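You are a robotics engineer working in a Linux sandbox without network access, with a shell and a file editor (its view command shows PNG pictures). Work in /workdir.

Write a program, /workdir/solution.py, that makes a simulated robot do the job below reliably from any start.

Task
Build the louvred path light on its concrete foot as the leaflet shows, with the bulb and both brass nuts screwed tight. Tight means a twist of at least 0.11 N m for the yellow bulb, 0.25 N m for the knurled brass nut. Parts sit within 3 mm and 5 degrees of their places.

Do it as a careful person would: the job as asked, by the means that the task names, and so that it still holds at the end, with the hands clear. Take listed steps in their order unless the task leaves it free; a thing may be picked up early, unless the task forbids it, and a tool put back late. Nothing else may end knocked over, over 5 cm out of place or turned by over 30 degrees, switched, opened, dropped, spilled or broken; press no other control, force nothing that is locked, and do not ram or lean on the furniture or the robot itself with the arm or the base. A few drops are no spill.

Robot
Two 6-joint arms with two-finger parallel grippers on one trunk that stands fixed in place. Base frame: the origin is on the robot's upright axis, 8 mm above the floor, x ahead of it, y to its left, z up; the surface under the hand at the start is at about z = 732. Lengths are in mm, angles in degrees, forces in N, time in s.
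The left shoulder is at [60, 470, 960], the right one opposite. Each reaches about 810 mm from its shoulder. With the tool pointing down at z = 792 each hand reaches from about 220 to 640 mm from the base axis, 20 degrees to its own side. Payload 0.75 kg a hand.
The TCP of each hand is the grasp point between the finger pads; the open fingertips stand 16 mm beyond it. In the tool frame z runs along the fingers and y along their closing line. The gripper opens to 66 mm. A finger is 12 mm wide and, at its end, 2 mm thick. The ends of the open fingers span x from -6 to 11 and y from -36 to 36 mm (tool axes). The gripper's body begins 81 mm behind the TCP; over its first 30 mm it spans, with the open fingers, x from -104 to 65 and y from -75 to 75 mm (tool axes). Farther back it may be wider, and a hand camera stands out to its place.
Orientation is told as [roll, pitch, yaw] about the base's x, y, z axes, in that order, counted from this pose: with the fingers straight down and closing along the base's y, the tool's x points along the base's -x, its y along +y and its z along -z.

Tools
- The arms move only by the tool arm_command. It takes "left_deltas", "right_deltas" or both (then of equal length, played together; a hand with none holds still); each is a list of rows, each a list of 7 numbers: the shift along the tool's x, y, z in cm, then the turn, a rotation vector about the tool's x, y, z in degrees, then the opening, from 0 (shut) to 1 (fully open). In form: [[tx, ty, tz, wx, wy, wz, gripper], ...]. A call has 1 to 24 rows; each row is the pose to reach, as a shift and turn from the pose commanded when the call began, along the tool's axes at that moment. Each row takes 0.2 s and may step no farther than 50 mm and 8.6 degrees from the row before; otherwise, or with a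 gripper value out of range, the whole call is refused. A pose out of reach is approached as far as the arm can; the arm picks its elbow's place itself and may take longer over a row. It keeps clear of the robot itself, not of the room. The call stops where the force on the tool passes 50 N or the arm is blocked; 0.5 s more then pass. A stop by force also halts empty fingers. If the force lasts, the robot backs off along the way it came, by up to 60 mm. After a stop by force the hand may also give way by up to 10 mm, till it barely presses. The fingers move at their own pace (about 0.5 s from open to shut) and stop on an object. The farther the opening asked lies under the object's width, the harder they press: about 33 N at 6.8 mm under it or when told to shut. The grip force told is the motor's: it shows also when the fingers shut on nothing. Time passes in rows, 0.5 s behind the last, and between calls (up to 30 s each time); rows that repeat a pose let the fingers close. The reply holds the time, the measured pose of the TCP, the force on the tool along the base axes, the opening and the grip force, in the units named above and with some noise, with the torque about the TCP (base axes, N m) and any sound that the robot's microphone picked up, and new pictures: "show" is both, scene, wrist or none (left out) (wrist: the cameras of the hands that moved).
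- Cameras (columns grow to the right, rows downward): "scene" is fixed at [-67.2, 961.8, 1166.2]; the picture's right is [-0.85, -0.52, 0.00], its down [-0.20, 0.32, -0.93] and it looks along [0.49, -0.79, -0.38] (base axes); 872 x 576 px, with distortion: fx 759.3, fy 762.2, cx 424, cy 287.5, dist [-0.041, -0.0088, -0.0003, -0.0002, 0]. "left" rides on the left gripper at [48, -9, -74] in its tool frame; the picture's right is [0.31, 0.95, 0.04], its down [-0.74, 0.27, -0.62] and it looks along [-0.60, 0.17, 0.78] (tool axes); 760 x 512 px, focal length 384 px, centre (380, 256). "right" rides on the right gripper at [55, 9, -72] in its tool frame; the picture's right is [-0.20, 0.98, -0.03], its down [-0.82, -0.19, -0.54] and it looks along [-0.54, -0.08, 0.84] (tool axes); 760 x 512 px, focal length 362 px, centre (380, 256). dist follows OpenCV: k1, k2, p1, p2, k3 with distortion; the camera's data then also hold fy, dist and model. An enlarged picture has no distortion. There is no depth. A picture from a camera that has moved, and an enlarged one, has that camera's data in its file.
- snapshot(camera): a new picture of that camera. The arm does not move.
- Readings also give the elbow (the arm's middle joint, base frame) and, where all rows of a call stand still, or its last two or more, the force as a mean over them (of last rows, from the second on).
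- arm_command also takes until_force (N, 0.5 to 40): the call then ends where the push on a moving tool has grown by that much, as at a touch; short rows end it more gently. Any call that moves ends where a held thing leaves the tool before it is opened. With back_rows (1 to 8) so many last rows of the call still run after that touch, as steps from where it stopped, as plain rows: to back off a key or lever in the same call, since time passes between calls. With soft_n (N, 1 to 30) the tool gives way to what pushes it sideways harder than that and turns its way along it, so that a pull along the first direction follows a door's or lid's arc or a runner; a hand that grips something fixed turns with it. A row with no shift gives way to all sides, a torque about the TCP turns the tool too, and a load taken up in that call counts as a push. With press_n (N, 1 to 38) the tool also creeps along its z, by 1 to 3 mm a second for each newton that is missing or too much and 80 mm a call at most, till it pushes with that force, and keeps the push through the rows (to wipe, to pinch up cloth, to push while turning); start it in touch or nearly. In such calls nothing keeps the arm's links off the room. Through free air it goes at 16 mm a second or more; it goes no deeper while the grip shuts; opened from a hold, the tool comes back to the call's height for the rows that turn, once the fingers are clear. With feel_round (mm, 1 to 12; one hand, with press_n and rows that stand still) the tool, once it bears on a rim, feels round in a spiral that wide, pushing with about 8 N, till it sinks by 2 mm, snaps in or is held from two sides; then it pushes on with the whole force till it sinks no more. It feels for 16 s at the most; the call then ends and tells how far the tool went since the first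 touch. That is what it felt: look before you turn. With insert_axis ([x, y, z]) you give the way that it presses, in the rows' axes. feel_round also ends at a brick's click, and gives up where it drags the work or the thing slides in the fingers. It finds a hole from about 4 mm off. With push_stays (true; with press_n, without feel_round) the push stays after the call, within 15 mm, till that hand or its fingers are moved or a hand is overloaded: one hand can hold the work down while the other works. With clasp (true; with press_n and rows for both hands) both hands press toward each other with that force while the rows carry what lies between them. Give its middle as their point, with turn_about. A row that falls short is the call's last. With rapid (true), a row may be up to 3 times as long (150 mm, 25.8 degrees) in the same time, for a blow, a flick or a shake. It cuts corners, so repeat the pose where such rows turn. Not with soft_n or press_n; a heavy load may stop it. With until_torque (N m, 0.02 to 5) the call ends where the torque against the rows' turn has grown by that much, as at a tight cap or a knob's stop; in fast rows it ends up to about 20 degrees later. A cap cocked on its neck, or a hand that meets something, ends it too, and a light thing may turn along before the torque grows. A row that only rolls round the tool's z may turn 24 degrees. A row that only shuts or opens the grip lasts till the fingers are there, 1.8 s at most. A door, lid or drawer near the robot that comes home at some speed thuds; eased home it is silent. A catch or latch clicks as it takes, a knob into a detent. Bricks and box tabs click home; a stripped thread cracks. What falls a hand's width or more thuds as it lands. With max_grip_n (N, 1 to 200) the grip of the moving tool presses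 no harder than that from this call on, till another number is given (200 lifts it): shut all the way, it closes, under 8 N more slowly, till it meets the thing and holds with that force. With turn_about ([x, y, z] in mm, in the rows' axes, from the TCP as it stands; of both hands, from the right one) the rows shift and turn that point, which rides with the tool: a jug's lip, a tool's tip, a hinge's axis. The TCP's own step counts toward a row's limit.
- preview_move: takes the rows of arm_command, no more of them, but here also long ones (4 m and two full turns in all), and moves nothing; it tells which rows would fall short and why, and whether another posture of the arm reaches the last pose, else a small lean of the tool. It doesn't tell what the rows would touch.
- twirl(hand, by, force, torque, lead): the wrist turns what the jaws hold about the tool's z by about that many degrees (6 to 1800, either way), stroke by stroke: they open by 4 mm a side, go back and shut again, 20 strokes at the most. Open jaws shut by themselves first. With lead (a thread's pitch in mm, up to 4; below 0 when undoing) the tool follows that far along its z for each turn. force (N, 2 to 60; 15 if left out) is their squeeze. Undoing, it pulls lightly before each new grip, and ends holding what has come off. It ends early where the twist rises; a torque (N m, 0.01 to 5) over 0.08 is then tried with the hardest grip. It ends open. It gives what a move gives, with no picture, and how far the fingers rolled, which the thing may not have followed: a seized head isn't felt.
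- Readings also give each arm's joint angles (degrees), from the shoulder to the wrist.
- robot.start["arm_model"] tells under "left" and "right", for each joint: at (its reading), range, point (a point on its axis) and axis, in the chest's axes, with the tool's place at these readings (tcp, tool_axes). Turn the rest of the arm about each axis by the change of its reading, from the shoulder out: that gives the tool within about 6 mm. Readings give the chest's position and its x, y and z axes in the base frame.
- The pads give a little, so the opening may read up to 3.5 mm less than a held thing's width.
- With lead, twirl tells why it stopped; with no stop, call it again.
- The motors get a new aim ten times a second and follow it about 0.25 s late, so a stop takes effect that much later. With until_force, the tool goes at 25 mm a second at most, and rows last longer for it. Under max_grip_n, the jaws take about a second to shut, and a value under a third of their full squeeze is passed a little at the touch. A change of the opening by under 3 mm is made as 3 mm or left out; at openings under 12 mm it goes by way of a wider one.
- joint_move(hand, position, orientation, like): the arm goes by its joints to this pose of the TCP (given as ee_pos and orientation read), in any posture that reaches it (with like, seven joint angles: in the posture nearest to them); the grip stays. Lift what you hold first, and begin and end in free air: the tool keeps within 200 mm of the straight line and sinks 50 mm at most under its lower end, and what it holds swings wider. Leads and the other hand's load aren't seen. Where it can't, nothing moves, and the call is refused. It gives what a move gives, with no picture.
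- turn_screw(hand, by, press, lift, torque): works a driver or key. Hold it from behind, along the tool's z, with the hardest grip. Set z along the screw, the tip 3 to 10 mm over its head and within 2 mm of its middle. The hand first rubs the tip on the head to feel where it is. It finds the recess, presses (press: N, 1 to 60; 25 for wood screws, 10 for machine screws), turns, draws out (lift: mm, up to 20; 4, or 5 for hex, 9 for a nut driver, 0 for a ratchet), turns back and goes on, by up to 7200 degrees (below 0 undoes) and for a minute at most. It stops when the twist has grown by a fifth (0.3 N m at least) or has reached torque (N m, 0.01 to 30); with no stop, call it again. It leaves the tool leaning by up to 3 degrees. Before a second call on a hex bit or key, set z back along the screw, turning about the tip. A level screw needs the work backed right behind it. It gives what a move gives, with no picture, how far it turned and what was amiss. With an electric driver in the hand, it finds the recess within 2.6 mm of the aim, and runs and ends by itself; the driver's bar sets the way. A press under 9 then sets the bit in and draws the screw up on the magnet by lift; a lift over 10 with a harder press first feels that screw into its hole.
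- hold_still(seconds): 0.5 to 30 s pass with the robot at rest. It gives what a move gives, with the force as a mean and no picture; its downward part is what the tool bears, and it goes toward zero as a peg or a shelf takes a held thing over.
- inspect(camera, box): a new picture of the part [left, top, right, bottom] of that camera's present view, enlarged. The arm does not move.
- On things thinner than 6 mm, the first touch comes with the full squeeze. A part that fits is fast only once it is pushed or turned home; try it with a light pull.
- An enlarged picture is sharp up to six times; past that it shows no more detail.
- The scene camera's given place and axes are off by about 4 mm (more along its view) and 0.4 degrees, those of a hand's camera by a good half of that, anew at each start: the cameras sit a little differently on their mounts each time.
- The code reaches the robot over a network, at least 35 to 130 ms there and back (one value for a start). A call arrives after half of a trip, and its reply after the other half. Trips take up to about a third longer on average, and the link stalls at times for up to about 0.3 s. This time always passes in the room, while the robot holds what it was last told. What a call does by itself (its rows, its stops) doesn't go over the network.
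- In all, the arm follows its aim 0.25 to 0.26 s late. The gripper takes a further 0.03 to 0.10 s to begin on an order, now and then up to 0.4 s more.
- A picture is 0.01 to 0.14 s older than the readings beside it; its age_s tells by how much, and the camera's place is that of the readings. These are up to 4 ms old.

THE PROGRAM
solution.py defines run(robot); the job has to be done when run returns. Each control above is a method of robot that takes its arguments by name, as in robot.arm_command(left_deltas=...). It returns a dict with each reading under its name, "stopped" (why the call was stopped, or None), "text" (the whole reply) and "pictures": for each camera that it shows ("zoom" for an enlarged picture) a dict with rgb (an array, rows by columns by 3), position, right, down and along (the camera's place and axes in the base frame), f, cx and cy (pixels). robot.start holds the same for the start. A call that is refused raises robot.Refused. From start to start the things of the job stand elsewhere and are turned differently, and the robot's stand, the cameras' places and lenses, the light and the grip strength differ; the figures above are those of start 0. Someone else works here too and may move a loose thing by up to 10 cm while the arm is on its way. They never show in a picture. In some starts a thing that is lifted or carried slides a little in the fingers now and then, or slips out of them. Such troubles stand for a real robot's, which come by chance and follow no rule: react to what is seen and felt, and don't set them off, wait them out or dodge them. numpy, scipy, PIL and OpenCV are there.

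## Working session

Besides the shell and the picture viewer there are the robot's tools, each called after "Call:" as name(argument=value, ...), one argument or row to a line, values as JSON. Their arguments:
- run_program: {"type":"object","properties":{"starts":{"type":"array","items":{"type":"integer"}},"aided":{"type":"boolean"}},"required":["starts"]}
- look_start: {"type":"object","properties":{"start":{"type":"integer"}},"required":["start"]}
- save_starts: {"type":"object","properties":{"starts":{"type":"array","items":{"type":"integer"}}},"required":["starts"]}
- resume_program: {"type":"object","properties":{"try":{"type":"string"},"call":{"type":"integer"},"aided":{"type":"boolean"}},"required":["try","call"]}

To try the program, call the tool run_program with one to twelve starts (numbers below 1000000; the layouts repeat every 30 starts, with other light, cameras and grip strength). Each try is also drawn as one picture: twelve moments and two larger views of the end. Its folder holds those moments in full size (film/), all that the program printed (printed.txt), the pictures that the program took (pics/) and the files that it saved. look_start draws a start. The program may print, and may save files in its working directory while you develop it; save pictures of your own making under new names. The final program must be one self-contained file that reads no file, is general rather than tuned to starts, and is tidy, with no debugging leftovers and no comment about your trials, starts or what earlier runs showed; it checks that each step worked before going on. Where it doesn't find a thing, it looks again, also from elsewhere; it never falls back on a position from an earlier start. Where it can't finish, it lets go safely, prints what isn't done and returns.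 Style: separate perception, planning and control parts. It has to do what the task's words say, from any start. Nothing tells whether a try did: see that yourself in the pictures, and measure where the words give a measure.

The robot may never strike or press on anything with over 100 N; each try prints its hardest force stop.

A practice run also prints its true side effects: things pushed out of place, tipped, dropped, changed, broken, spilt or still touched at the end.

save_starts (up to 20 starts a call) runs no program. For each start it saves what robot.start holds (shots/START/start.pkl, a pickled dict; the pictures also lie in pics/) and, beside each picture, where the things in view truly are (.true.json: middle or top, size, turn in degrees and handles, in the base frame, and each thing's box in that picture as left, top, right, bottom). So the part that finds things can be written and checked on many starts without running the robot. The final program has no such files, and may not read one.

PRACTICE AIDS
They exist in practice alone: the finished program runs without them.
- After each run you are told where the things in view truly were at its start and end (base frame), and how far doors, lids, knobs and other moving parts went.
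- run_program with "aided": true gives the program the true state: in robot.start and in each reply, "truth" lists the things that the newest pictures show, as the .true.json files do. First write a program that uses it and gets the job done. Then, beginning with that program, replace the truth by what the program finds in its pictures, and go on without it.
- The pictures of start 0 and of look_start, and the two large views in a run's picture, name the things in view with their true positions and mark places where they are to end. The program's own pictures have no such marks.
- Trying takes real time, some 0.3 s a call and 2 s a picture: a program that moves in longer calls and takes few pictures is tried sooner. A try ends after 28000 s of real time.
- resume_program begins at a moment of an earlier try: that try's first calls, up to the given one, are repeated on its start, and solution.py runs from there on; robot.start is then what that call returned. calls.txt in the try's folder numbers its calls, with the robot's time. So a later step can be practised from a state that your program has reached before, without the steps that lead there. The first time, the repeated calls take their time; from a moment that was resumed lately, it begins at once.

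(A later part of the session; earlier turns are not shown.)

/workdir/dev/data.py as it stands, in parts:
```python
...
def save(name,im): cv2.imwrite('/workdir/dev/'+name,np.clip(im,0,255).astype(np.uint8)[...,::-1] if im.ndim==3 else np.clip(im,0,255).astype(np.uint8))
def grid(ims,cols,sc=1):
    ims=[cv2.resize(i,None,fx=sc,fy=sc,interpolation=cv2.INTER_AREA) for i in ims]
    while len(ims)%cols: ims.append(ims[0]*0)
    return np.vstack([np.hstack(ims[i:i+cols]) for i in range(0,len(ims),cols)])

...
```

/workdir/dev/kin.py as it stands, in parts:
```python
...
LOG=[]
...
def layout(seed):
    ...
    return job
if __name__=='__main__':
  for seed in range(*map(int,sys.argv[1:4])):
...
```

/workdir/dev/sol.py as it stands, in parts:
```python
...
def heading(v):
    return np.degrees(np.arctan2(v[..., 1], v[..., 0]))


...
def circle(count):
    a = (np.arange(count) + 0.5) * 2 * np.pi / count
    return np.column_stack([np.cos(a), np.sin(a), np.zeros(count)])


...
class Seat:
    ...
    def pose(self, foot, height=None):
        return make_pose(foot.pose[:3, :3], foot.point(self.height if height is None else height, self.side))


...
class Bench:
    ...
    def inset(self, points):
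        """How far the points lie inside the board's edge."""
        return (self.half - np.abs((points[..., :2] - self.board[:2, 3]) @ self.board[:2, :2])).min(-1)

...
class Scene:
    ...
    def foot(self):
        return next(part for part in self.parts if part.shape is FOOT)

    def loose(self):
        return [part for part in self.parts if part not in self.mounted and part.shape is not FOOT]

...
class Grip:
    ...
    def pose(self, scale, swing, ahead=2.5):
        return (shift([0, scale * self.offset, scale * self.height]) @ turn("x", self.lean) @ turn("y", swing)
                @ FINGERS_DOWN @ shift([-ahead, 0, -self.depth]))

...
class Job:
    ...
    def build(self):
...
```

```bash
cd /workdir/dev; cat > kv.py <<'E'
from kin import *
def top(job,seed):
    sc=job.scene; im=np.full((420,620,3),255,np.uint8)
    def px(P): return np.column_stack([(700-P[:,1])*0.55,(900-P[:,0])*0.55]).round().astype(int)
    def dots(P,c):
        for u in px(P):
            if 0<=u[0]<620 and 0<=u[1]<420: im[u[1],u[0]]=c
    dots(sc.bench.points,(150,150,150)); dots(sc.bench.clutter,(200,0,200)); dots(STAND,(0,0,0))
    C={FOOT:(90,90,90),HOOD:(0,0,0),RING:(0,140,0),JAR:(0,160,255),BULB:(230,200,0),NUT:(200,120,0),TUBE:(255,0,0)}
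    for p in sc.parts: dots(p.skin,C[p.shape])
    if sc.station is not None: cv2.circle(im,tuple(px(sc.station[None,:3,3])[0].tolist()),33,(0,0,255),1)
    cv2.putText(im,str(seed),(5,25),0,0.8,(255,0,0),2); return im
if __name__=='__main__':
  ims=[]; sol.PATIENCE=2
  for seed in map(int,sys.argv[1:]):
    job=layout(seed); LOG.clear()
    try: job.build(); r='ok'
    except Exception as e: r='FAIL %s'%e
    sc=job.scene
    print(seed,r,len(job.to_do),'foot',sc.foot.centre,sc.foot.axis,round(heading(sc.foot.pose[:3,0])),sc.station[:3,3],[(p.centre-UP*sc.bench.top,p.axis,sc.bench.inset(p.centre).round()) for p in sc.loose() if job.to_do and p.shape is job.to_do[0].shape])
    ims.append(top(job,seed))
  save('m.png',grid(ims,3))
E
sleep 400; grep -h -v "ok.*\[\]$" r1.txt r2.txt | cut -c1-150; cat r1.txt r2.txt | wc -l
```

```text
16 FAIL the tube cannot be grasped 18s takes 23 ['70'] ['the tube cannot be grasped', 'the tube cannot be grasped', 'the tube cannot be grasped', 'the
38 FAIL the bulb cannot be grasped 7s takes 10 [] ['the bulb cannot be grasped', 'the bulb cannot be grasped', 'the bulb cannot be grasped', 'the bulb
56 FAIL the foot cannot be grasped 3s takes 0 [] ['the foot cannot be grasped', 'the foot cannot be grasped', 'the foot cannot be grasped', 'the foot 
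64 FAIL the foot cannot be grasped 3s takes 1 [] ['the foot cannot be grasped', 'the foot cannot be grasped', 'the foot cannot be grasped', 'the foot 
76 FAIL the foot cannot be grasped 9s takes 0 [] ['the foot cannot be grasped', 'the foot cannot be grasped', 'the foot cannot be grasped', 'the foot 
1 FAIL the tube cannot be grasped 19s takes 22 ['70'] ['the tube cannot be grasped', 'the tube cannot be grasped', 'the tube cannot be grasped', 'the 
9 FAIL the jar cannot be grasped 6s takes 13 ['70'] ['the jar cannot be grasped', 'the jar cannot be grasped', 'the jar cannot be grasped', 'the jar c
31 FAIL the foot cannot be grasped 5s takes 0 [] ['the foot cannot be grasped', 'the foot cannot be grasped', 'the foot cannot be grasped', 'the foot 
37 FAIL the foot cannot be grasped 4s takes 2 [] ['the foot cannot be grasped', 'the foot cannot be grasped', 'the foot cannot be grasped', 'the foot 
41 FAIL the tube cannot be grasped 51s takes 18 ['70'] ['the tube cannot be grasped', 'the tube cannot be grasped', 'the tube cannot be grasped', 'the
47 FAIL the foot cannot be grasped 5s takes 2 [] ['the foot cannot be grasped', 'the foot cannot be grasped', 'the foot cannot be grasped', 'the foot 
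51 FAIL the foot cannot be grasped 3s takes 1 [] ['the foot cannot be grasped', 'the foot cannot be grasped', 'the foot cannot be grasped', 'the foot 
53 FAIL the nut cannot be grasped 33s takes 25 ['70', '275'] ['the nut cannot be grasped', 'the nut cannot be grasped', 'the nut cannot be grasped', '
57 FAIL the tube cannot be grasped 26s takes 26 ['70'] ['the tube cannot be grasped', 'the tube cannot be grasped', 'the tube cannot be grasped', 'the
65 FAIL the jar cannot be grasped 5s takes 12 ['70'] ['the jar cannot be grasped', 'the jar cannot be grasped', 'the jar cannot be grasped', 'the jar 
69 FAIL the tube cannot be grasped 18s takes 23 ['70'] ['the tube cannot be grasped', 'the tube cannot be grasped', 'the tube cannot be grasped', 'the
79 FAIL the foot cannot be grasped 6s takes 0 [] ['the foot cannot be grasped', 'the foot cannot be grasped', 'the foot cannot be grasped', 'the foot 
89
```

```bash
cd /workdir/dev; export OMP_NUM_THREADS=1 OPENBLAS_NUM_THREADS=1; python3 kv.py $(grep -h FAIL r1.txt r2.txt | cut -d' ' -f1)
```

```text
16 FAIL the tube cannot be grasped 4 foot [418.72 131.44 814.62] [0. 0. 1.] 72 [418.72 131.44 743.22] [(array([673.56,  -1.23,  14.59]), array([ 0., -0., -1.]), np.float64(10.0))]
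38 FAIL the bulb cannot be grasped 13 foot [479.64 205.96 820.18] [0. 0. 1.] -77 [479.62 205.94 749.13] [(array([394.53, 199.38,  17.35]), array([ 0.03,  1.  , -0.01]), np.float64(62.0))]
56 FAIL the foot cannot be grasped 13 foot [635.56  18.44 817.58] [ 0.18 -0.01  0.98] 75 [457.61 173.55 750.34] [(array([346.72, 119.64,  14.06]), array([-0.8 , -0.51,  0.32]), np.float64(18.0))]
64 FAIL the foot cannot be grasped 13 foot [673.47 103.77 814.52] [-0. -0.  1.] 11 [456.9  287.99 743.22] [(array([401.06,  76.08,  17.81]), array([ 0.36, -0.93, -0.02]), np.float64(24.0))]
76 FAIL the foot cannot be grasped 13 foot [523.31  81.65 815.54] [-0.  0.  1.] 117 [436.62 203.31 744.78] [(array([707.78, 306.49,   5.58]), array([-1.  , -0.09, -0.01]), np.float64(-120.0))]
1 FAIL the tube cannot be grasped 4 foot [456.67 340.43 822.07] [0. 0. 1.] 89 [456.67 340.43 751.05] [(array([690.51, 170.76,  -4.28]), array([-0.99, -0.13, -0.02]), np.float64(-23.0))]
9 FAIL the jar cannot be grasped 12 foot [441.71 202.08 822.05] [0. 0. 1.] -93 [441.71 202.08 754.44] [(array([690.45,  -5.66,  15.96]), array([ 0.99, -0.11,  0.  ]), np.float64(-96.0))]
31 FAIL the foot cannot be grasped 13 foot [646.38 144.99 814.52] [-0. -0.  1.] 13 [455.25 164.89 743.22] [(array([425.96, 259.72,  17.75]), array([ 0.93, -0.36, -0.04]), np.float64(95.0))]
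37 FAIL the foot cannot be grasped 13 foot [637.04 -44.4  811.75] [0.18 0.02 0.98] 84 [402.73 180.31 743.03] [(array([364.79,  17.03,  17.27]), array([-1.,  0.,  0.]), np.float64(53.0))]
41 FAIL the tube cannot be grasped 5 foot [447.81 210.15 814.92] [-0.  0.  1.] -74 [447.99 210.14 742.86] [(array([293.03,  37.81,  -4.63]), array([0.99, 0.15, 0.01]), np.float64(-21.0)), (array([299.83,  16.5 ,  -4.46]), array([ 0.98,  0.21, -0.02]), np.float64(-18.0))]
47 FAIL the foot cannot be grasped 13 foot [ 590.05 -156.42  820.31] [ 0.18 -0.05  0.98] 62 [458.93 134.22 753.96] [(array([601.37,  93.98,  16.67]), array([-0.71,  0.71,  0.  ]), np.float64(36.0))]
51 FAIL the foot cannot be grasped 13 foot [629.19  14.52 819.33] [-0. -0.  1.] -3 [477.24 233.25 750.34] [(array([384.43, 206.95,  16.86]), array([-1.  ,  0.08, -0.01]), np.float64(18.0))]
53 FAIL the nut cannot be grasped 1 foot [364.43 159.16 824.09] [0. 0. 1.] 155 [364.43 159.16 756.47] [(array([300.92,  75.97,  -3.92]), array([-0.  ,  0.01, -1.  ]), np.float64(-16.0))]
57 FAIL the tube cannot be grasped 4 foot [360.14  25.52 822.13] [0. 0. 1.] -120 [360.14  25.52 753.96] [(array([593.71, -75.89,  -4.11]), array([-0.94,  0.35, -0.02]), np.float64(-22.0))]
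65 FAIL the jar cannot be grasped 12 foot [363.73  51.35 813.64] [0. 0. 1.] -74 [363.73  51.35 743.03] [(array([702.25,  34.4 ,  16.67]), array([1.  , 0.01, 0.  ]), np.float64(-100.0))]
69 FAIL the tube cannot be grasped 4 foot [438.97 151.16 822.13] [0. 0. 1.] 67 [438.97 151.16 753.96] [(array([601.48, -61.29,  -4.11]), array([-0.96,  0.27, -0.02]), np.float64(-22.0))]
79 FAIL the foot cannot be grasped 13 foot [631.94 187.46 826.69] [-0. -0.  1.] 54 [447.21 250.03 758.49] [(array([485.42, 380.12,  16.98]), array([ 0.91, -0.42, -0.04]), np.float64(138.0))]
```

View /workdir/dev/m.png

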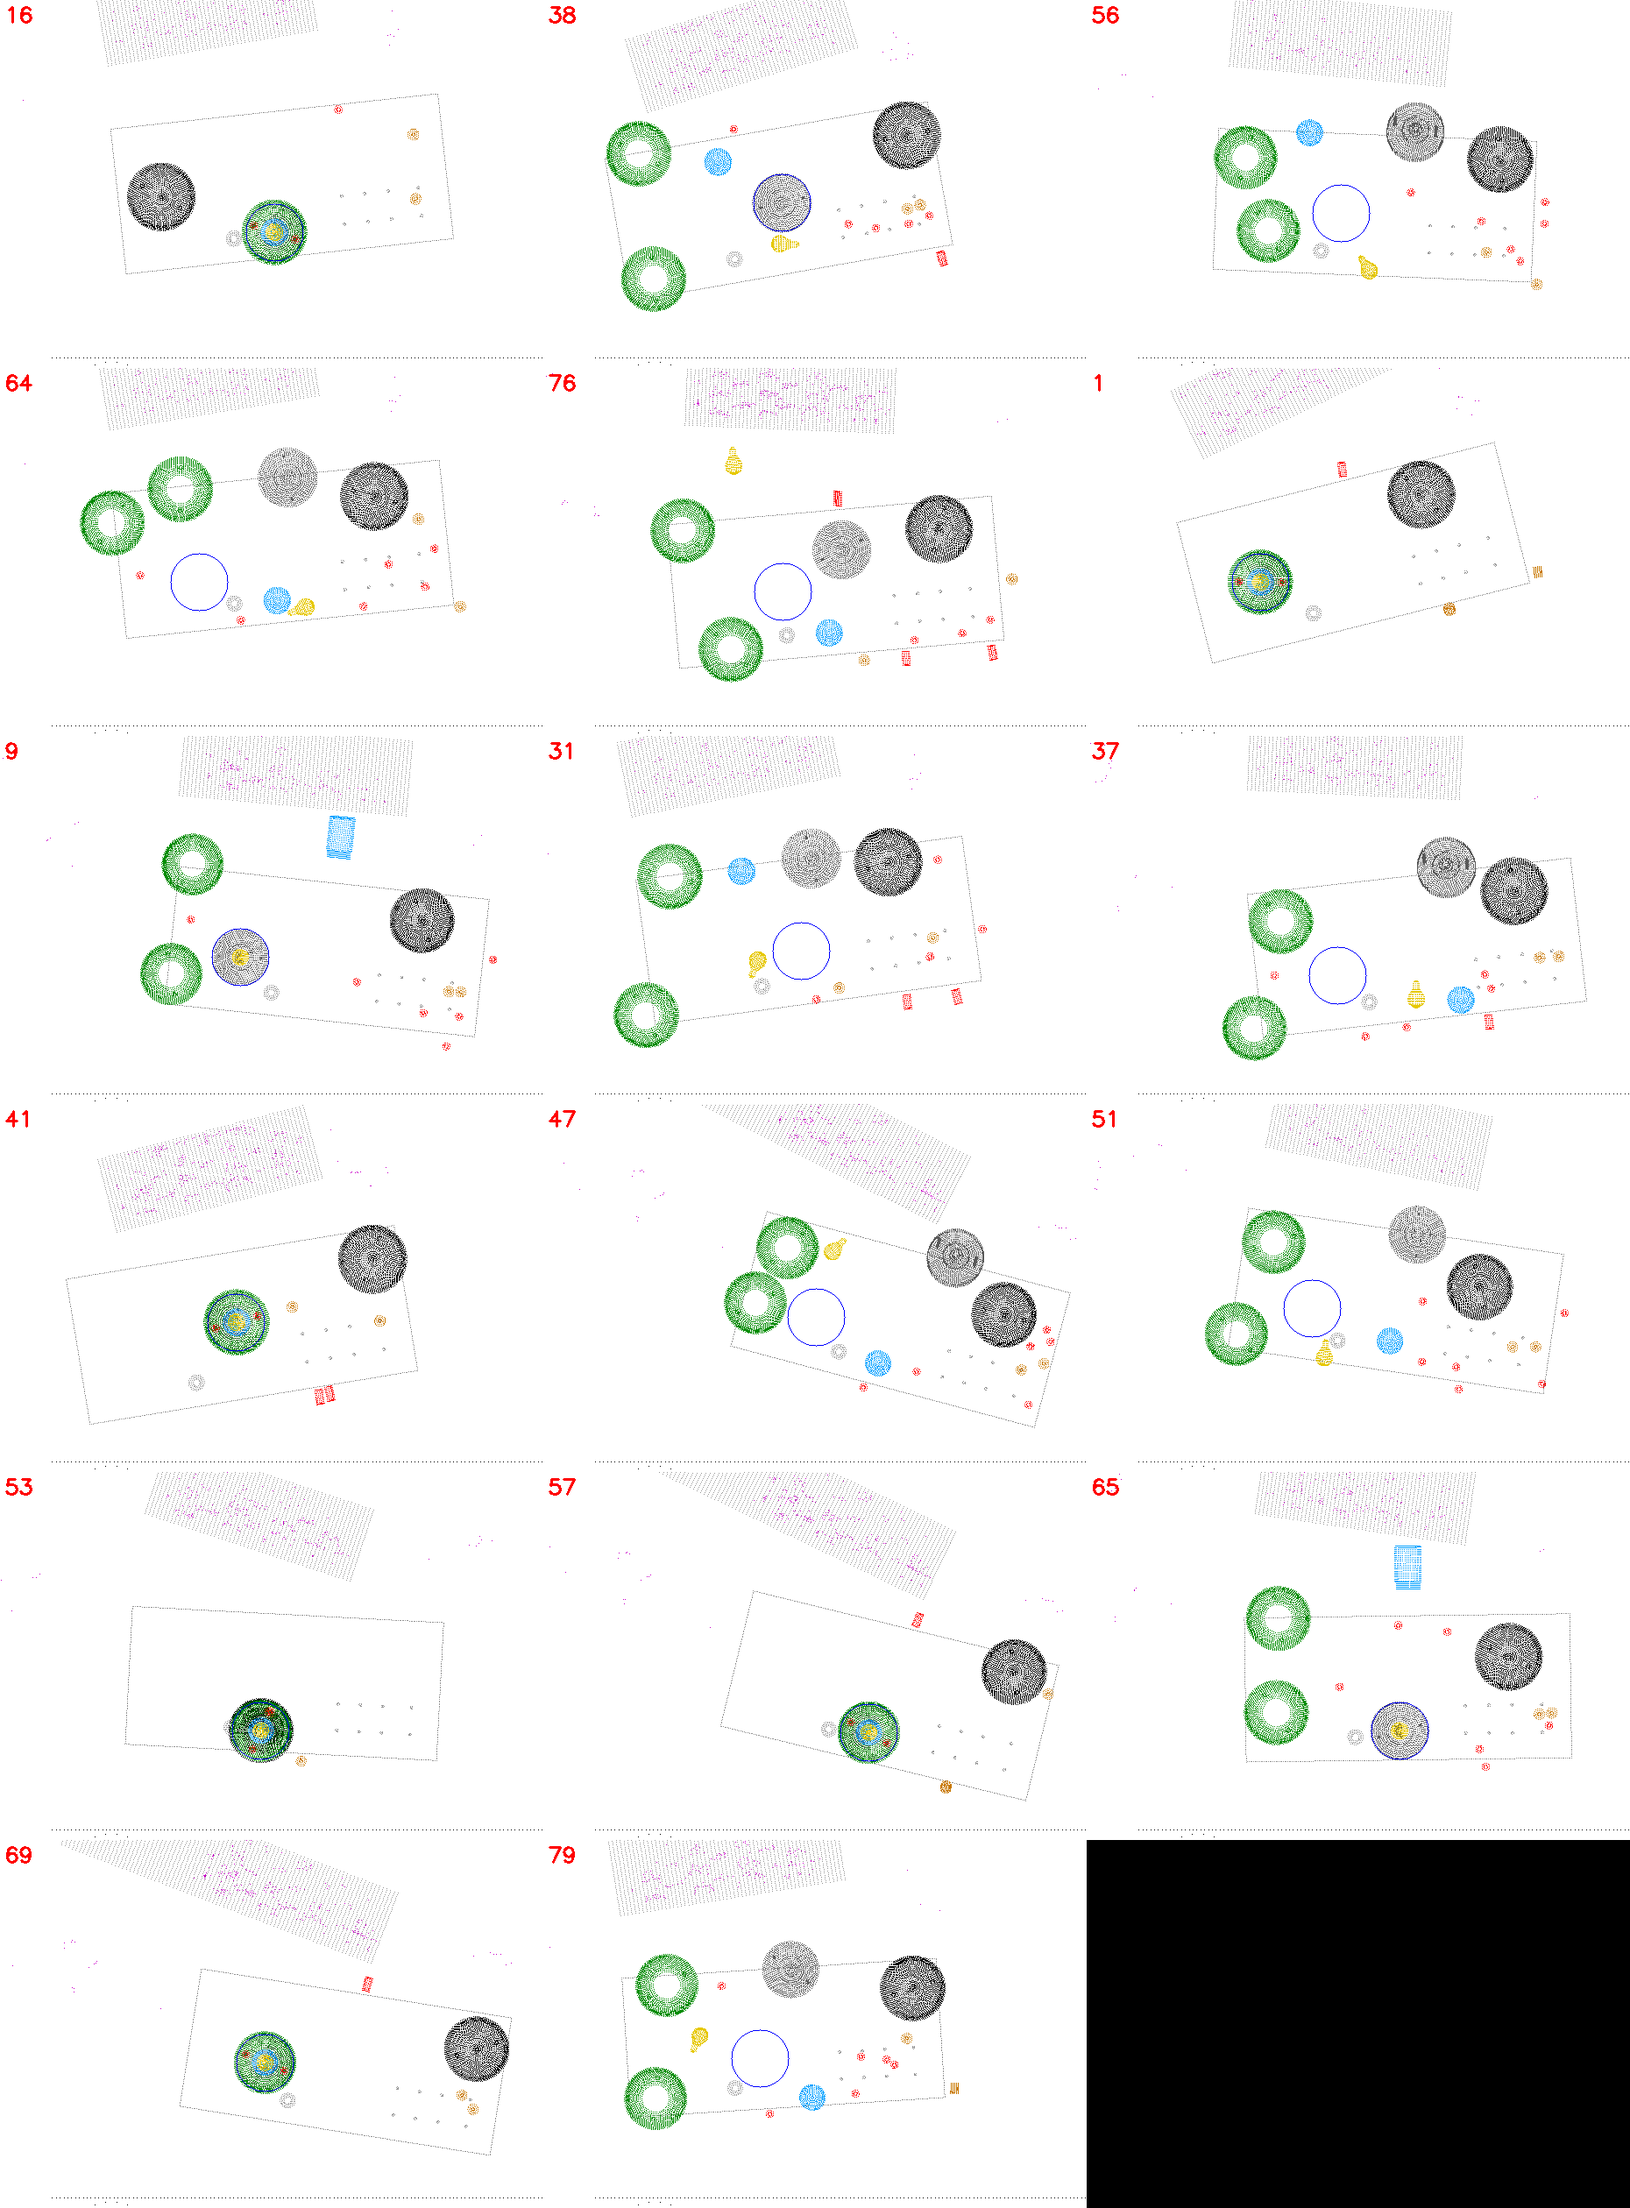

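```bash
cd /workdir && ls src dev && wc -l src/* && cat dev/build.sh
```

```text
dev:
__pycache__
a.png
a.txt
b.txt
build.sh
bulbs.pkl
data.py
dbg.py
design.py
e1.py
ed.py
evalcal.py
exp.py
exp_head.py
final.py
fing.py
fitk.py
fp.pkl
kin.py
kv.py
lg
lib.py
lint.py
log.txt
lr
m.png
m1.png
m2.png
m3.png
m4.png
mkbench.py
mont.py
pics.py
plot.py
r1.txt
r2.txt
reg.py
sfm.py
sheet.py
sheet_left_0.png
sheet_left_12.png
sheet_left_16.png
sheet_left_4.png
sheet_left_8.png
sheet_right_0.png
sheet_right_12.png
sheet_right_16.png
sheet_right_4.png
sheet_right_8.png
sheet_scene_0.png
sheet_scene_12.png
sheet_scene_16.png
sheet_scene_4.png
sheet_scene_8.png
sm
sn
snaps
sol.py
t.py
t1.py
t2.py
t3.py
t4.py
t5.py
tfind.py
tk.py
top.py
tplan.py
use

src:
a_geometry.py
a_shapes.py
b_calibration.py
c_outline.py
d_finding.py
e_paths.py
f_grasps.py
g_control.py
h_handling.py
i_job.py
   236 src/a_geometry.py
   221 src/a_shapes.py
   317 src/b_calibration.py
   172 src/c_outline.py
   368 src/d_finding.py
   153 src/e_paths.py
   325 src/f_grasps.py
   151 src/g_control.py
   426 src/h_handling.py
   220 src/i_job.py
  2589 total
#!/bin/bash
# joins the parts into one file; with a second argument the debug lines go
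cd /workdir; python3 - "${1:-dev/sol.py}" "$2" <<'PY'
import glob,sys
s='\n\n\n'.join(open(f).read().strip('\n') for f in sorted(glob.glob('src/*.py')))+'\n'
if sys.argv[2]: s=''.join(l for l in s.splitlines(True) if not l.rstrip().endswith('#D'))
else: s+='\n\n'+open('dev/dbg.py').read()
open(sys.argv[1],'w').write(s)
PY
```

```bash
cd /workdir && cat src/f_grasps.py
```

```text
# =====================================================================================
# Planning: grasps, transfers and screwing strokes
# =====================================================================================

APPROACH = 45.0   # the fingers come in straight over this distance
LIFT = 30.0       # and a part leaves and meets the bench straight over this one
HOVER = 22.0      # a part is lined up this far above its guide
TOPPLING = 64.0   # let go on its rim at this tilt, a louvre or the hood falls right side up
LEAST_GAP = 1.2
NECK_IN_SIGHT = 53.0
STROKE_STEP = 5.0
WORK_REACH = 430.0  # the distance from the shoulder at which a hand is most nimble


@dataclass(frozen=True)
class Grip:
    """Where the fingers meet a part, and how far the tool may swing from its axis about their closing line."""
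    height: float
    width: float
    depth: float
    swings: tuple
    offset: float = 0.0
    lean: float = 0.0
    spreads: bool = False
    cost: float = 0.0

    def pose(self, scale, swing, ahead=2.5):
        return (shift([0, scale * self.offset, scale * self.height]) @ turn("x", self.lean) @ turn("y", swing)
                @ FINGERS_DOWN @ shift([-ahead, 0, -self.depth]))

    def opening(self, scale, margin):
        """The opening that leaves each finger that far off the part."""
        return min(scale * self.width + (-2 if self.spreads else 2) * margin, FULL_OPENING)


GRIPS = {
    FOOT: [Grip(52.0, 26.5, 12.0, (0, 60))],
    TUBE: [Grip(19.0, 15.0, 14.0, (0, 130)), Grip(14.1, 28.2, 14.0, (0, 0), lean=90.0, cost=1.0)],
    NUT: [Grip(8.5, 21.4, 13.0, (0, 110)), Grip(7.5, 15.0, 14.0, (0, 0), lean=90.0, cost=1.0)],
    BULB: [Grip(GLOBE_HEIGHT, 2 * GLOBE_RADIUS, 9.0, (0, 140))],
    JAR: [Grip(60.0, 53.2, 10.0, (0, 100)), Grip(28.0, 53.2, 10.0, (110, 180), cost=0.3)],
    HOOD: [Grip(34.5, 17.0, 13.0, (0, 60))],
    # A louvre's skirt is too slanted to pinch: hook under its rim where that stands free, or spread in its hole.
    RING: [Grip(8.4, 39.0, 12.0, (0, 40), offset=-46.5, lean=20.0),
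           Grip(8.4, 39.0, 12.0, (0, 40), offset=46.5, lean=-20.0),
           Grip(13.0, 46.2, 12.0, (0, 20), spreads=True, cost=0.8),
           Grip(13.0, 44.0, 11.0, (30, 50), spreads=True, cost=4.0)],
}
SKIRT_GRIPS = {RING: Grip(5.0, 2.3, 13.0, (120, 180), offset=60.4, lean=30.0),
               HOOD: Grip(5.0, 2.3, 13.0, (120, 180), offset=62.4, lean=37.0)}


def symmetries(part):
    """The motions that leave a part as it was, or as good for turning it over."""
    if part.shape.has_twins and not part.overturned:
        return turn("z", [0, 180])
    spins = turn("z", np.arange(0, 360, 15))
    if part.shape not in (TUBE, NUT):
        return spins
    return np.vstack([spins, shift(UP * part.scale * part.shape.height) @ turn("x", 180) @ spins])


def grasps_of(part):
    """Pairs of a grip and the tool's pose in the part's frame."""
    grips, spins = GRIPS[part.shape], np.arange(0, 180, 10) if part.shape.has_twins else [0]
    if part.overturned:
        grips, spins = [SKIRT_GRIPS[part.shape]], [0]
    return [(grip, turn("z", spin) @ grip.pose(part.scale, swing)) for grip in grips for spin in spins
            for swing in range(-170, 181, 10) if grip.swings[0] <= abs(swing) <= grip.swings[1]]


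def posture_cost(model, tools, most_tilt=66):
    tilt = angle_between(tools[..., :3, 2], -UP)
    costs, fair = np.full(tilt.shape, np.inf), tilt < most_tilt
    joints = model.solve(tools[fair])
    costs[fair] = strain(joints) + np.nan_to_num(joints[:, 5] / 300) ** 2 + (tilt[fair] / 65) ** 3
    return costs


def gap_cost(gap):
    return np.inf if gap < LEAST_GAP else 0.12 * max(4.5 - gap, 0) ** 2


@dataclass
class Hold:
    """A hand at a part: where part and tool are, the free pose before it, and the opening on the way."""
    hand: str
    grip: Grip
    pose: np.ndarray
    tool: np.ndarray
    before: np.ndarray
    opening: float
    cost: float


class Holds:
    """The ways for one arm to hold a part, by pose and grasp. Each is checked for room when first wanted.

    The ways lead from each pose to the free pose before it; without them the tool comes along its fingers.
    """

    def __init__(self, space, part, grasps, poses, ways=None):
        self.space, self.part, self.grasps, self.poses, self.ways = space, part, grasps, np.array(poses), ways
        self.local = symmetries(part) @ np.array([pose for _, pose in grasps])[:, None]
        own = [grip.cost + gap_cost(1 + gripper_distance(apply(inverse(pose), part.scale * part.shape.skin),
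                                                         grip.opening(part.scale, 5))) for grip, pose in grasps]
        self.options = np.array([posture_cost(space.model, pose @ self.local, 90 if part.overturned else 66)
                                 for pose in self.poses])
        self.burden(np.reshape(own, (-1, 1)) / 2)
        self.checked = {}

    def burden(self, costs):
        """Adds costs by pose, grasp and symmetry."""
        self.options += costs
        self.costs = self.options.min(2)
        return self

    def confirm(self, place, grasp):
        """The cheapest hold, if it was checked before; else checks it, which may raise its cost, and gives None."""
        key = place, grasp, self.options[place, grasp].argmin()
        if key in self.checked:
            return self.checked[key]
        grip, tool = self.grasps[grasp][0], self.poses[place] @ self.local[key[1:]]
        way = -APPROACH * tool[:3, 2] if self.ways is None else self.ways[place]
        tools = shift(np.linspace(0, way, int(norm(way) / 14) + 2)) @ tool
        gap, opening = -np.inf, None
        for margin in (5.5, 3.2):
            trial = replace(self.space, opening=grip.opening(self.part.scale, margin))
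            room = min(trial.way_gap(tools), margin)
            gap, opening = (room, trial.opening) if room > gap else (gap, opening)
            if not -2 < room < 3.2:
                break
        self.options[key] += gap_cost(gap)
        self.costs[place, grasp] = self.options[place, grasp].min()
        self.checked[key] = Hold(self.space.model.hand, grip, self.poses[place], tool, tools[-1], opening,
                                 self.options[key])
        return None


def cheapest(costs):
    return np.unravel_index(costs.argmin(), costs.shape)


def settled(part):
    """The part's pose, spun (where that changes nothing) so that one closing line of its grasps is level."""
    if part.shape.has_twins or abs(part.axis[2]) > 0.95:
        return part.pose
    return pose_along(part.axis, part.pose[:3, 3], UP)


def resting_poses(scene, part):
    """Poses in which the part can be set down on free patches of the board, with a cost for tight ones."""
    bench, radius, length = scene.bench, part.scale * part.shape.radius, part.scale * part.shape.height
    spots = apply(bench.board, lattice(np.arange(-120, 121, 12), np.arange(-300, 301, 12), [0]))
    lane = np.linspace(scene.foot.pose[:3, 3], scene.station[:3, 3], 10)[:, None] + 20 * UP
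    points = np.vstack([scene.points(part), *(lane + 35 * circle(12)), *(lane + 72 * circle(40))])
    room = cKDTree(points[points[:, 2] > bench.top + 2, :2]).query(spots[:, :2])[0] - radius
    room = np.minimum(room, 1.5 * (bench.inset(spots) - min(radius, 22))) + 25 * part.overturned
    chosen = []
    for i in np.argsort(-room):
        if room[i] > 7 and all(norm(spots[i] - spots[j]) > 45 for j in chosen):
            chosen.append(i)
    if part.overturned:
        leaning = shift([-radius, 0, 0]) @ turn("y", -TOPPLING) @ shift([radius, 0, 0])
        return ([shift(spots[i]) @ pose for i in chosen for pose in turn("z", np.arange(0, 360, 20)) @ leaning],
                np.repeat(60 / room[chosen], 18))
    standing = [] if part.shape is BULB else turn("z", np.arange(0, 180, 20) if part.shape.has_twins else [0])
    lying = [] if part.shape.has_twins else (turn("z", np.arange(0, 180 if part.shape in (TUBE, NUT) else 360, 45))
                                             @ shift([length / 2, 0, radius]) @ turn("y", -90))
    options = [(shift(spots[i]) @ pose, cost + 8 / (room[i] - reach)) for i in chosen
               for poses, cost, reach in ((standing, 0, 0), (lying, 1, max(length / 2 - radius, 0)))
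               for pose in poses if room[i] - reach > 7]
    return [pose for pose, _ in options], np.array([cost for _, cost in options])


def seat_holds(space, scene, part, seat, grasps):
    """The holds in which a part can be let go at its seat; one that slides down its guide may be let go higher."""
    foot, heights = scene.foot, [seat.height]
    if seat.shape is TUBE:
        heights = np.arange(seat.height, ROD_TOP - 14, 12.0)
    elif seat.shape is RING:
        heights = seat.entry - np.array([8.0, 6.5, 5.0])
    elif seat.shape in THREADS:
        heights = [seat.height + THREADS[seat.shape].length - 1]
    start = HOVER + (SOCKET_TOP + BULB.height - 20 if seat.shape is JAR else seat.entry)
    holds = Holds(space, part, grasps, [seat.pose(foot, height) for height in heights],
                  [foot.scale * (start - height) * foot.axis for height in heights])
    if seat.shape is BULB:  # the camera has to see its neck past the globe
        eyes = np.array([pose @ space.model.mount() for _, pose in grasps])[:, :3, 3]
        holds.burden(np.where(angle_between(eyes - UP * GLOBE_HEIGHT, UP) < NECK_IN_SIGHT, np.inf, 0)[:, None])
    return holds.burden(np.subtract(heights, heights[0])[:, None, None] / 30)


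class Itinerary:
    """Plans a part's way to its seat: straight there, or by way of a resting place where it is grasped anew."""

    DETOUR = 1.2
    UNPROVEN = 12.0

    def __init__(self, scene, models, worker, part, seat):
        self.scene, self.worker, self.part, self.seat = scene, worker, part, None if part.overturned else seat
        self.spaces = {hand: Space(model, scene.bench, scene.points(part)) for hand, model in models.items()}
        self.grasps = grasps_of(part)

    def at_seat(self, grasps):
        return seat_holds(self.spaces[self.worker], self.scene, self.part, self.seat, grasps)

    @cached_property
    def mounts(self):
        return self.at_seat(self.grasps)

    @cached_property
    def rests(self):
        return resting_poses(self.scene, self.part)

    @cached_property
    def regrasps(self):
        return Holds(self.spaces[self.worker], self.part, self.grasps, self.rests[0])

    @staticmethod
    def straight(picks, mounts):
        """The cheapest pick (if any is wanted) and mount with one grasp, as (cost, pick, mount)."""
        for _ in range(3000):
            costs = mounts.costs + (picks.costs if picks else 0)
            place, grasp = cheapest(costs)
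            if not np.isfinite(costs[place, grasp]):
                break
            pick = picks.confirm(0, grasp) if picks else True
            if pick and (mount := mounts.confirm(place, grasp)):
                return costs[place, grasp], pick, mount
        return np.inf, None, None

    def by_rest(self, hand, picks, grasps):
        """The cheapest pick (if any is wanted) and rest, counting the way on from there, as (cost, pick, rest)."""
        poses, tightness = self.rests
        if not poses:
            return np.inf, None, None
        ways = None if self.part.overturned else [UP * LIFT] * len(poses)
        puts = Holds(self.spaces[hand], self.part, grasps, poses, ways).burden(tightness[:, None, None])
        rough = self.UNPROVEN + np.abs(norm(puts.poses[:, :2, 3] - SHOULDER[self.worker][:2]) - 450) / 60
        for _ in range(4000):
            onward = self.regrasps.costs + (self.mounts.costs.min(0) if self.seat else 0)
            costs = puts.costs + (picks.costs if picks else 0) + np.minimum(onward.min(1), rough)[:, None]
            place, grasp = cheapest(costs)
            if not np.isfinite(costs[place, grasp]):
                break
            pick, again = picks.confirm(0, grasp) if picks else True, onward[place].argmin()
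            if not (pick and (put := puts.confirm(place, grasp))):
                continue
            if onward[place, again] > rough[place] or self.regrasps.confirm(place, again) and (
                    not self.seat or self.mounts.confirm(self.mounts.costs[:, again].argmin(), again)):
                return costs[place, grasp] + self.DETOUR, pick, put
        return np.inf, None, None

    def first_leg(self, shunned=()):
        """The pick to begin with and whether it leads straight to the seat; None if the part cannot be grasped."""
        poses = [settled(self.part)]
        picks = {hand: Holds(space, self.part, self.grasps, poses) for hand, space in self.spaces.items()}
        for failed in shunned:
            holds = picks[failed.hand]
            tools = (holds.poses[0] @ holds.local)[..., :3, :3]
            holds.burden(1.5 * np.exp(4 * ((tools * failed.tool[:3, :3]).sum((-1, -2)) - 3)))
        legs = [(*self.straight(picks[self.worker], self.mounts), True)] if self.seat else []
        if not legs or legs[0][0] > 3.0:
            legs += [(*self.by_rest(hand, holds, self.grasps), False) for hand, holds in picks.items()
                     if np.isfinite(holds.costs).any()]
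        cost, pick, _, direct = min(legs, key=lambda leg: leg[0], default=(np.inf, None, None, False))
        return cost, pick, direct


def distance_from_way(points, start, ends):
    """The least level distance of some points from the straight way to each end."""
    offsets, ways = points[:, :2] - start[:2], ends[:, :2] - start[:2]
    shares = np.clip(ways @ offsets.T / (norm(ways)[:, None] ** 2 + 1e-6), 0, 1)
    return norm(offsets - shares[..., None] * ways[:, None]).min(1)


def plan_station(scene, hand):
    """Where on the board the hand can work on the foot from straight above, and the parts that lie in the way."""
    bench, foot = scene.bench, scene.foot
    start, radius = foot.pose[:3, 3], foot.scale * FOOT.radius
    spots = apply(bench.board, lattice(np.arange(-90, 91, 10), np.arange(-100, 261, 10), [0]))
    if foot.axis[2] > 0.999 and bench.inset(start) > 35:
        spots = np.vstack([start, spots])
    length = norm(spots - start)
    reach = norm((spots - SHOULDER[hand])[:, :2]) - WORK_REACH
    costs = (reach / 55) ** 2 + np.maximum(reach - 75, 0) / 4 + length / 200 + (length > 0)
    loose, blocks = scene.loose(), []
    for part in loose + bench.fixtures:
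        now = distance_from_way(part.skin, start, start[None])[0]
        blocks.append(distance_from_way(part.skin, start, spots) < min(radius + 7, now - 0.5))
        room = cKDTree(part.skin[:, :2]).query(spots[:, :2])[0] - radius
        clearing = 14 if part.shape.has_twins else 2.5  # there is seldom a free patch for a louvre or the hood
        costs += np.where(blocks[-1], clearing, np.clip(1.5 - room / 23, 0, 1.5)) if part in loose else 99 * blocks[-1]
    best = costs.argmin()
    return pose_along(UP, spots[best], foot.pose[:3, 0]), [part for part, block in zip(loose, blocks) if block[best]]


def plan_slide(scene, model, station):
    """The hold on the foot's socket with which it can be slid to the station, or None."""
    foot, grip = scene.foot, GRIPS[FOOT][0]
    opening = grip.opening(foot.scale, 5)
    local = np.vstack(symmetries(foot) @ np.array([pose for _, pose in grasps_of(foot)])[:, None])
    costs = posture_cost(model, foot.pose @ local) + posture_cost(model, station @ local)
    space, holds = Space(model, scene.bench, scene.points(foot), opening), []
    for i in np.flatnonzero(np.isfinite(costs)):
        approach = local[i] @ shift(np.linspace(0, -APPROACH * UP, 4))
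        approach = np.vstack([approach, raised(approach[-1], 30)[None], raised(approach[-1], 60)[None]])
        gap = min(gripper_distance(apply(inverse(tool), foot.scale * FOOT.skin), opening) for tool in approach)
        cost = costs[i] + gap_cost(gap)
        if cost < min((hold.cost for hold in holds), default=np.inf):
            way = [blend(foot.pose, station, t) @ local[i] for t in np.linspace(0, 1, 12)]
            if space.way_gap([*way, *foot.pose @ approach[:4], *station @ approach[:4]]) > 4:
                holds.append(Hold(model.hand, grip, foot.pose, way[0], foot.pose @ approach[3], opening, cost))
    return holds[-1] if holds else None


def plan_stroke(space, part):
    """The tool's poses (in the part's frame) for a long clockwise stroke about the part's axis."""
    local = turn("z", np.arange(360, -360, -STROKE_STEP)) @ GRIPS[part.shape][0].pose(part.scale, 0, 0)
    joints = space.model.solve(part.pose @ local)
    fair = np.tile([abs(posture[5]) < 145 and space.arm_gap(posture) > 1.8 for posture in np.split(joints, 2)[0]], 2)
    runs, count = ndimage.label(fair)
    strokes = [np.flatnonzero(runs == n + 1) for n in range(count)]
    return local[max(strokes, key=lambda run: len(run) - np.abs(joints[run, 5]).max() / 90, default=[])[1:-1]]
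```

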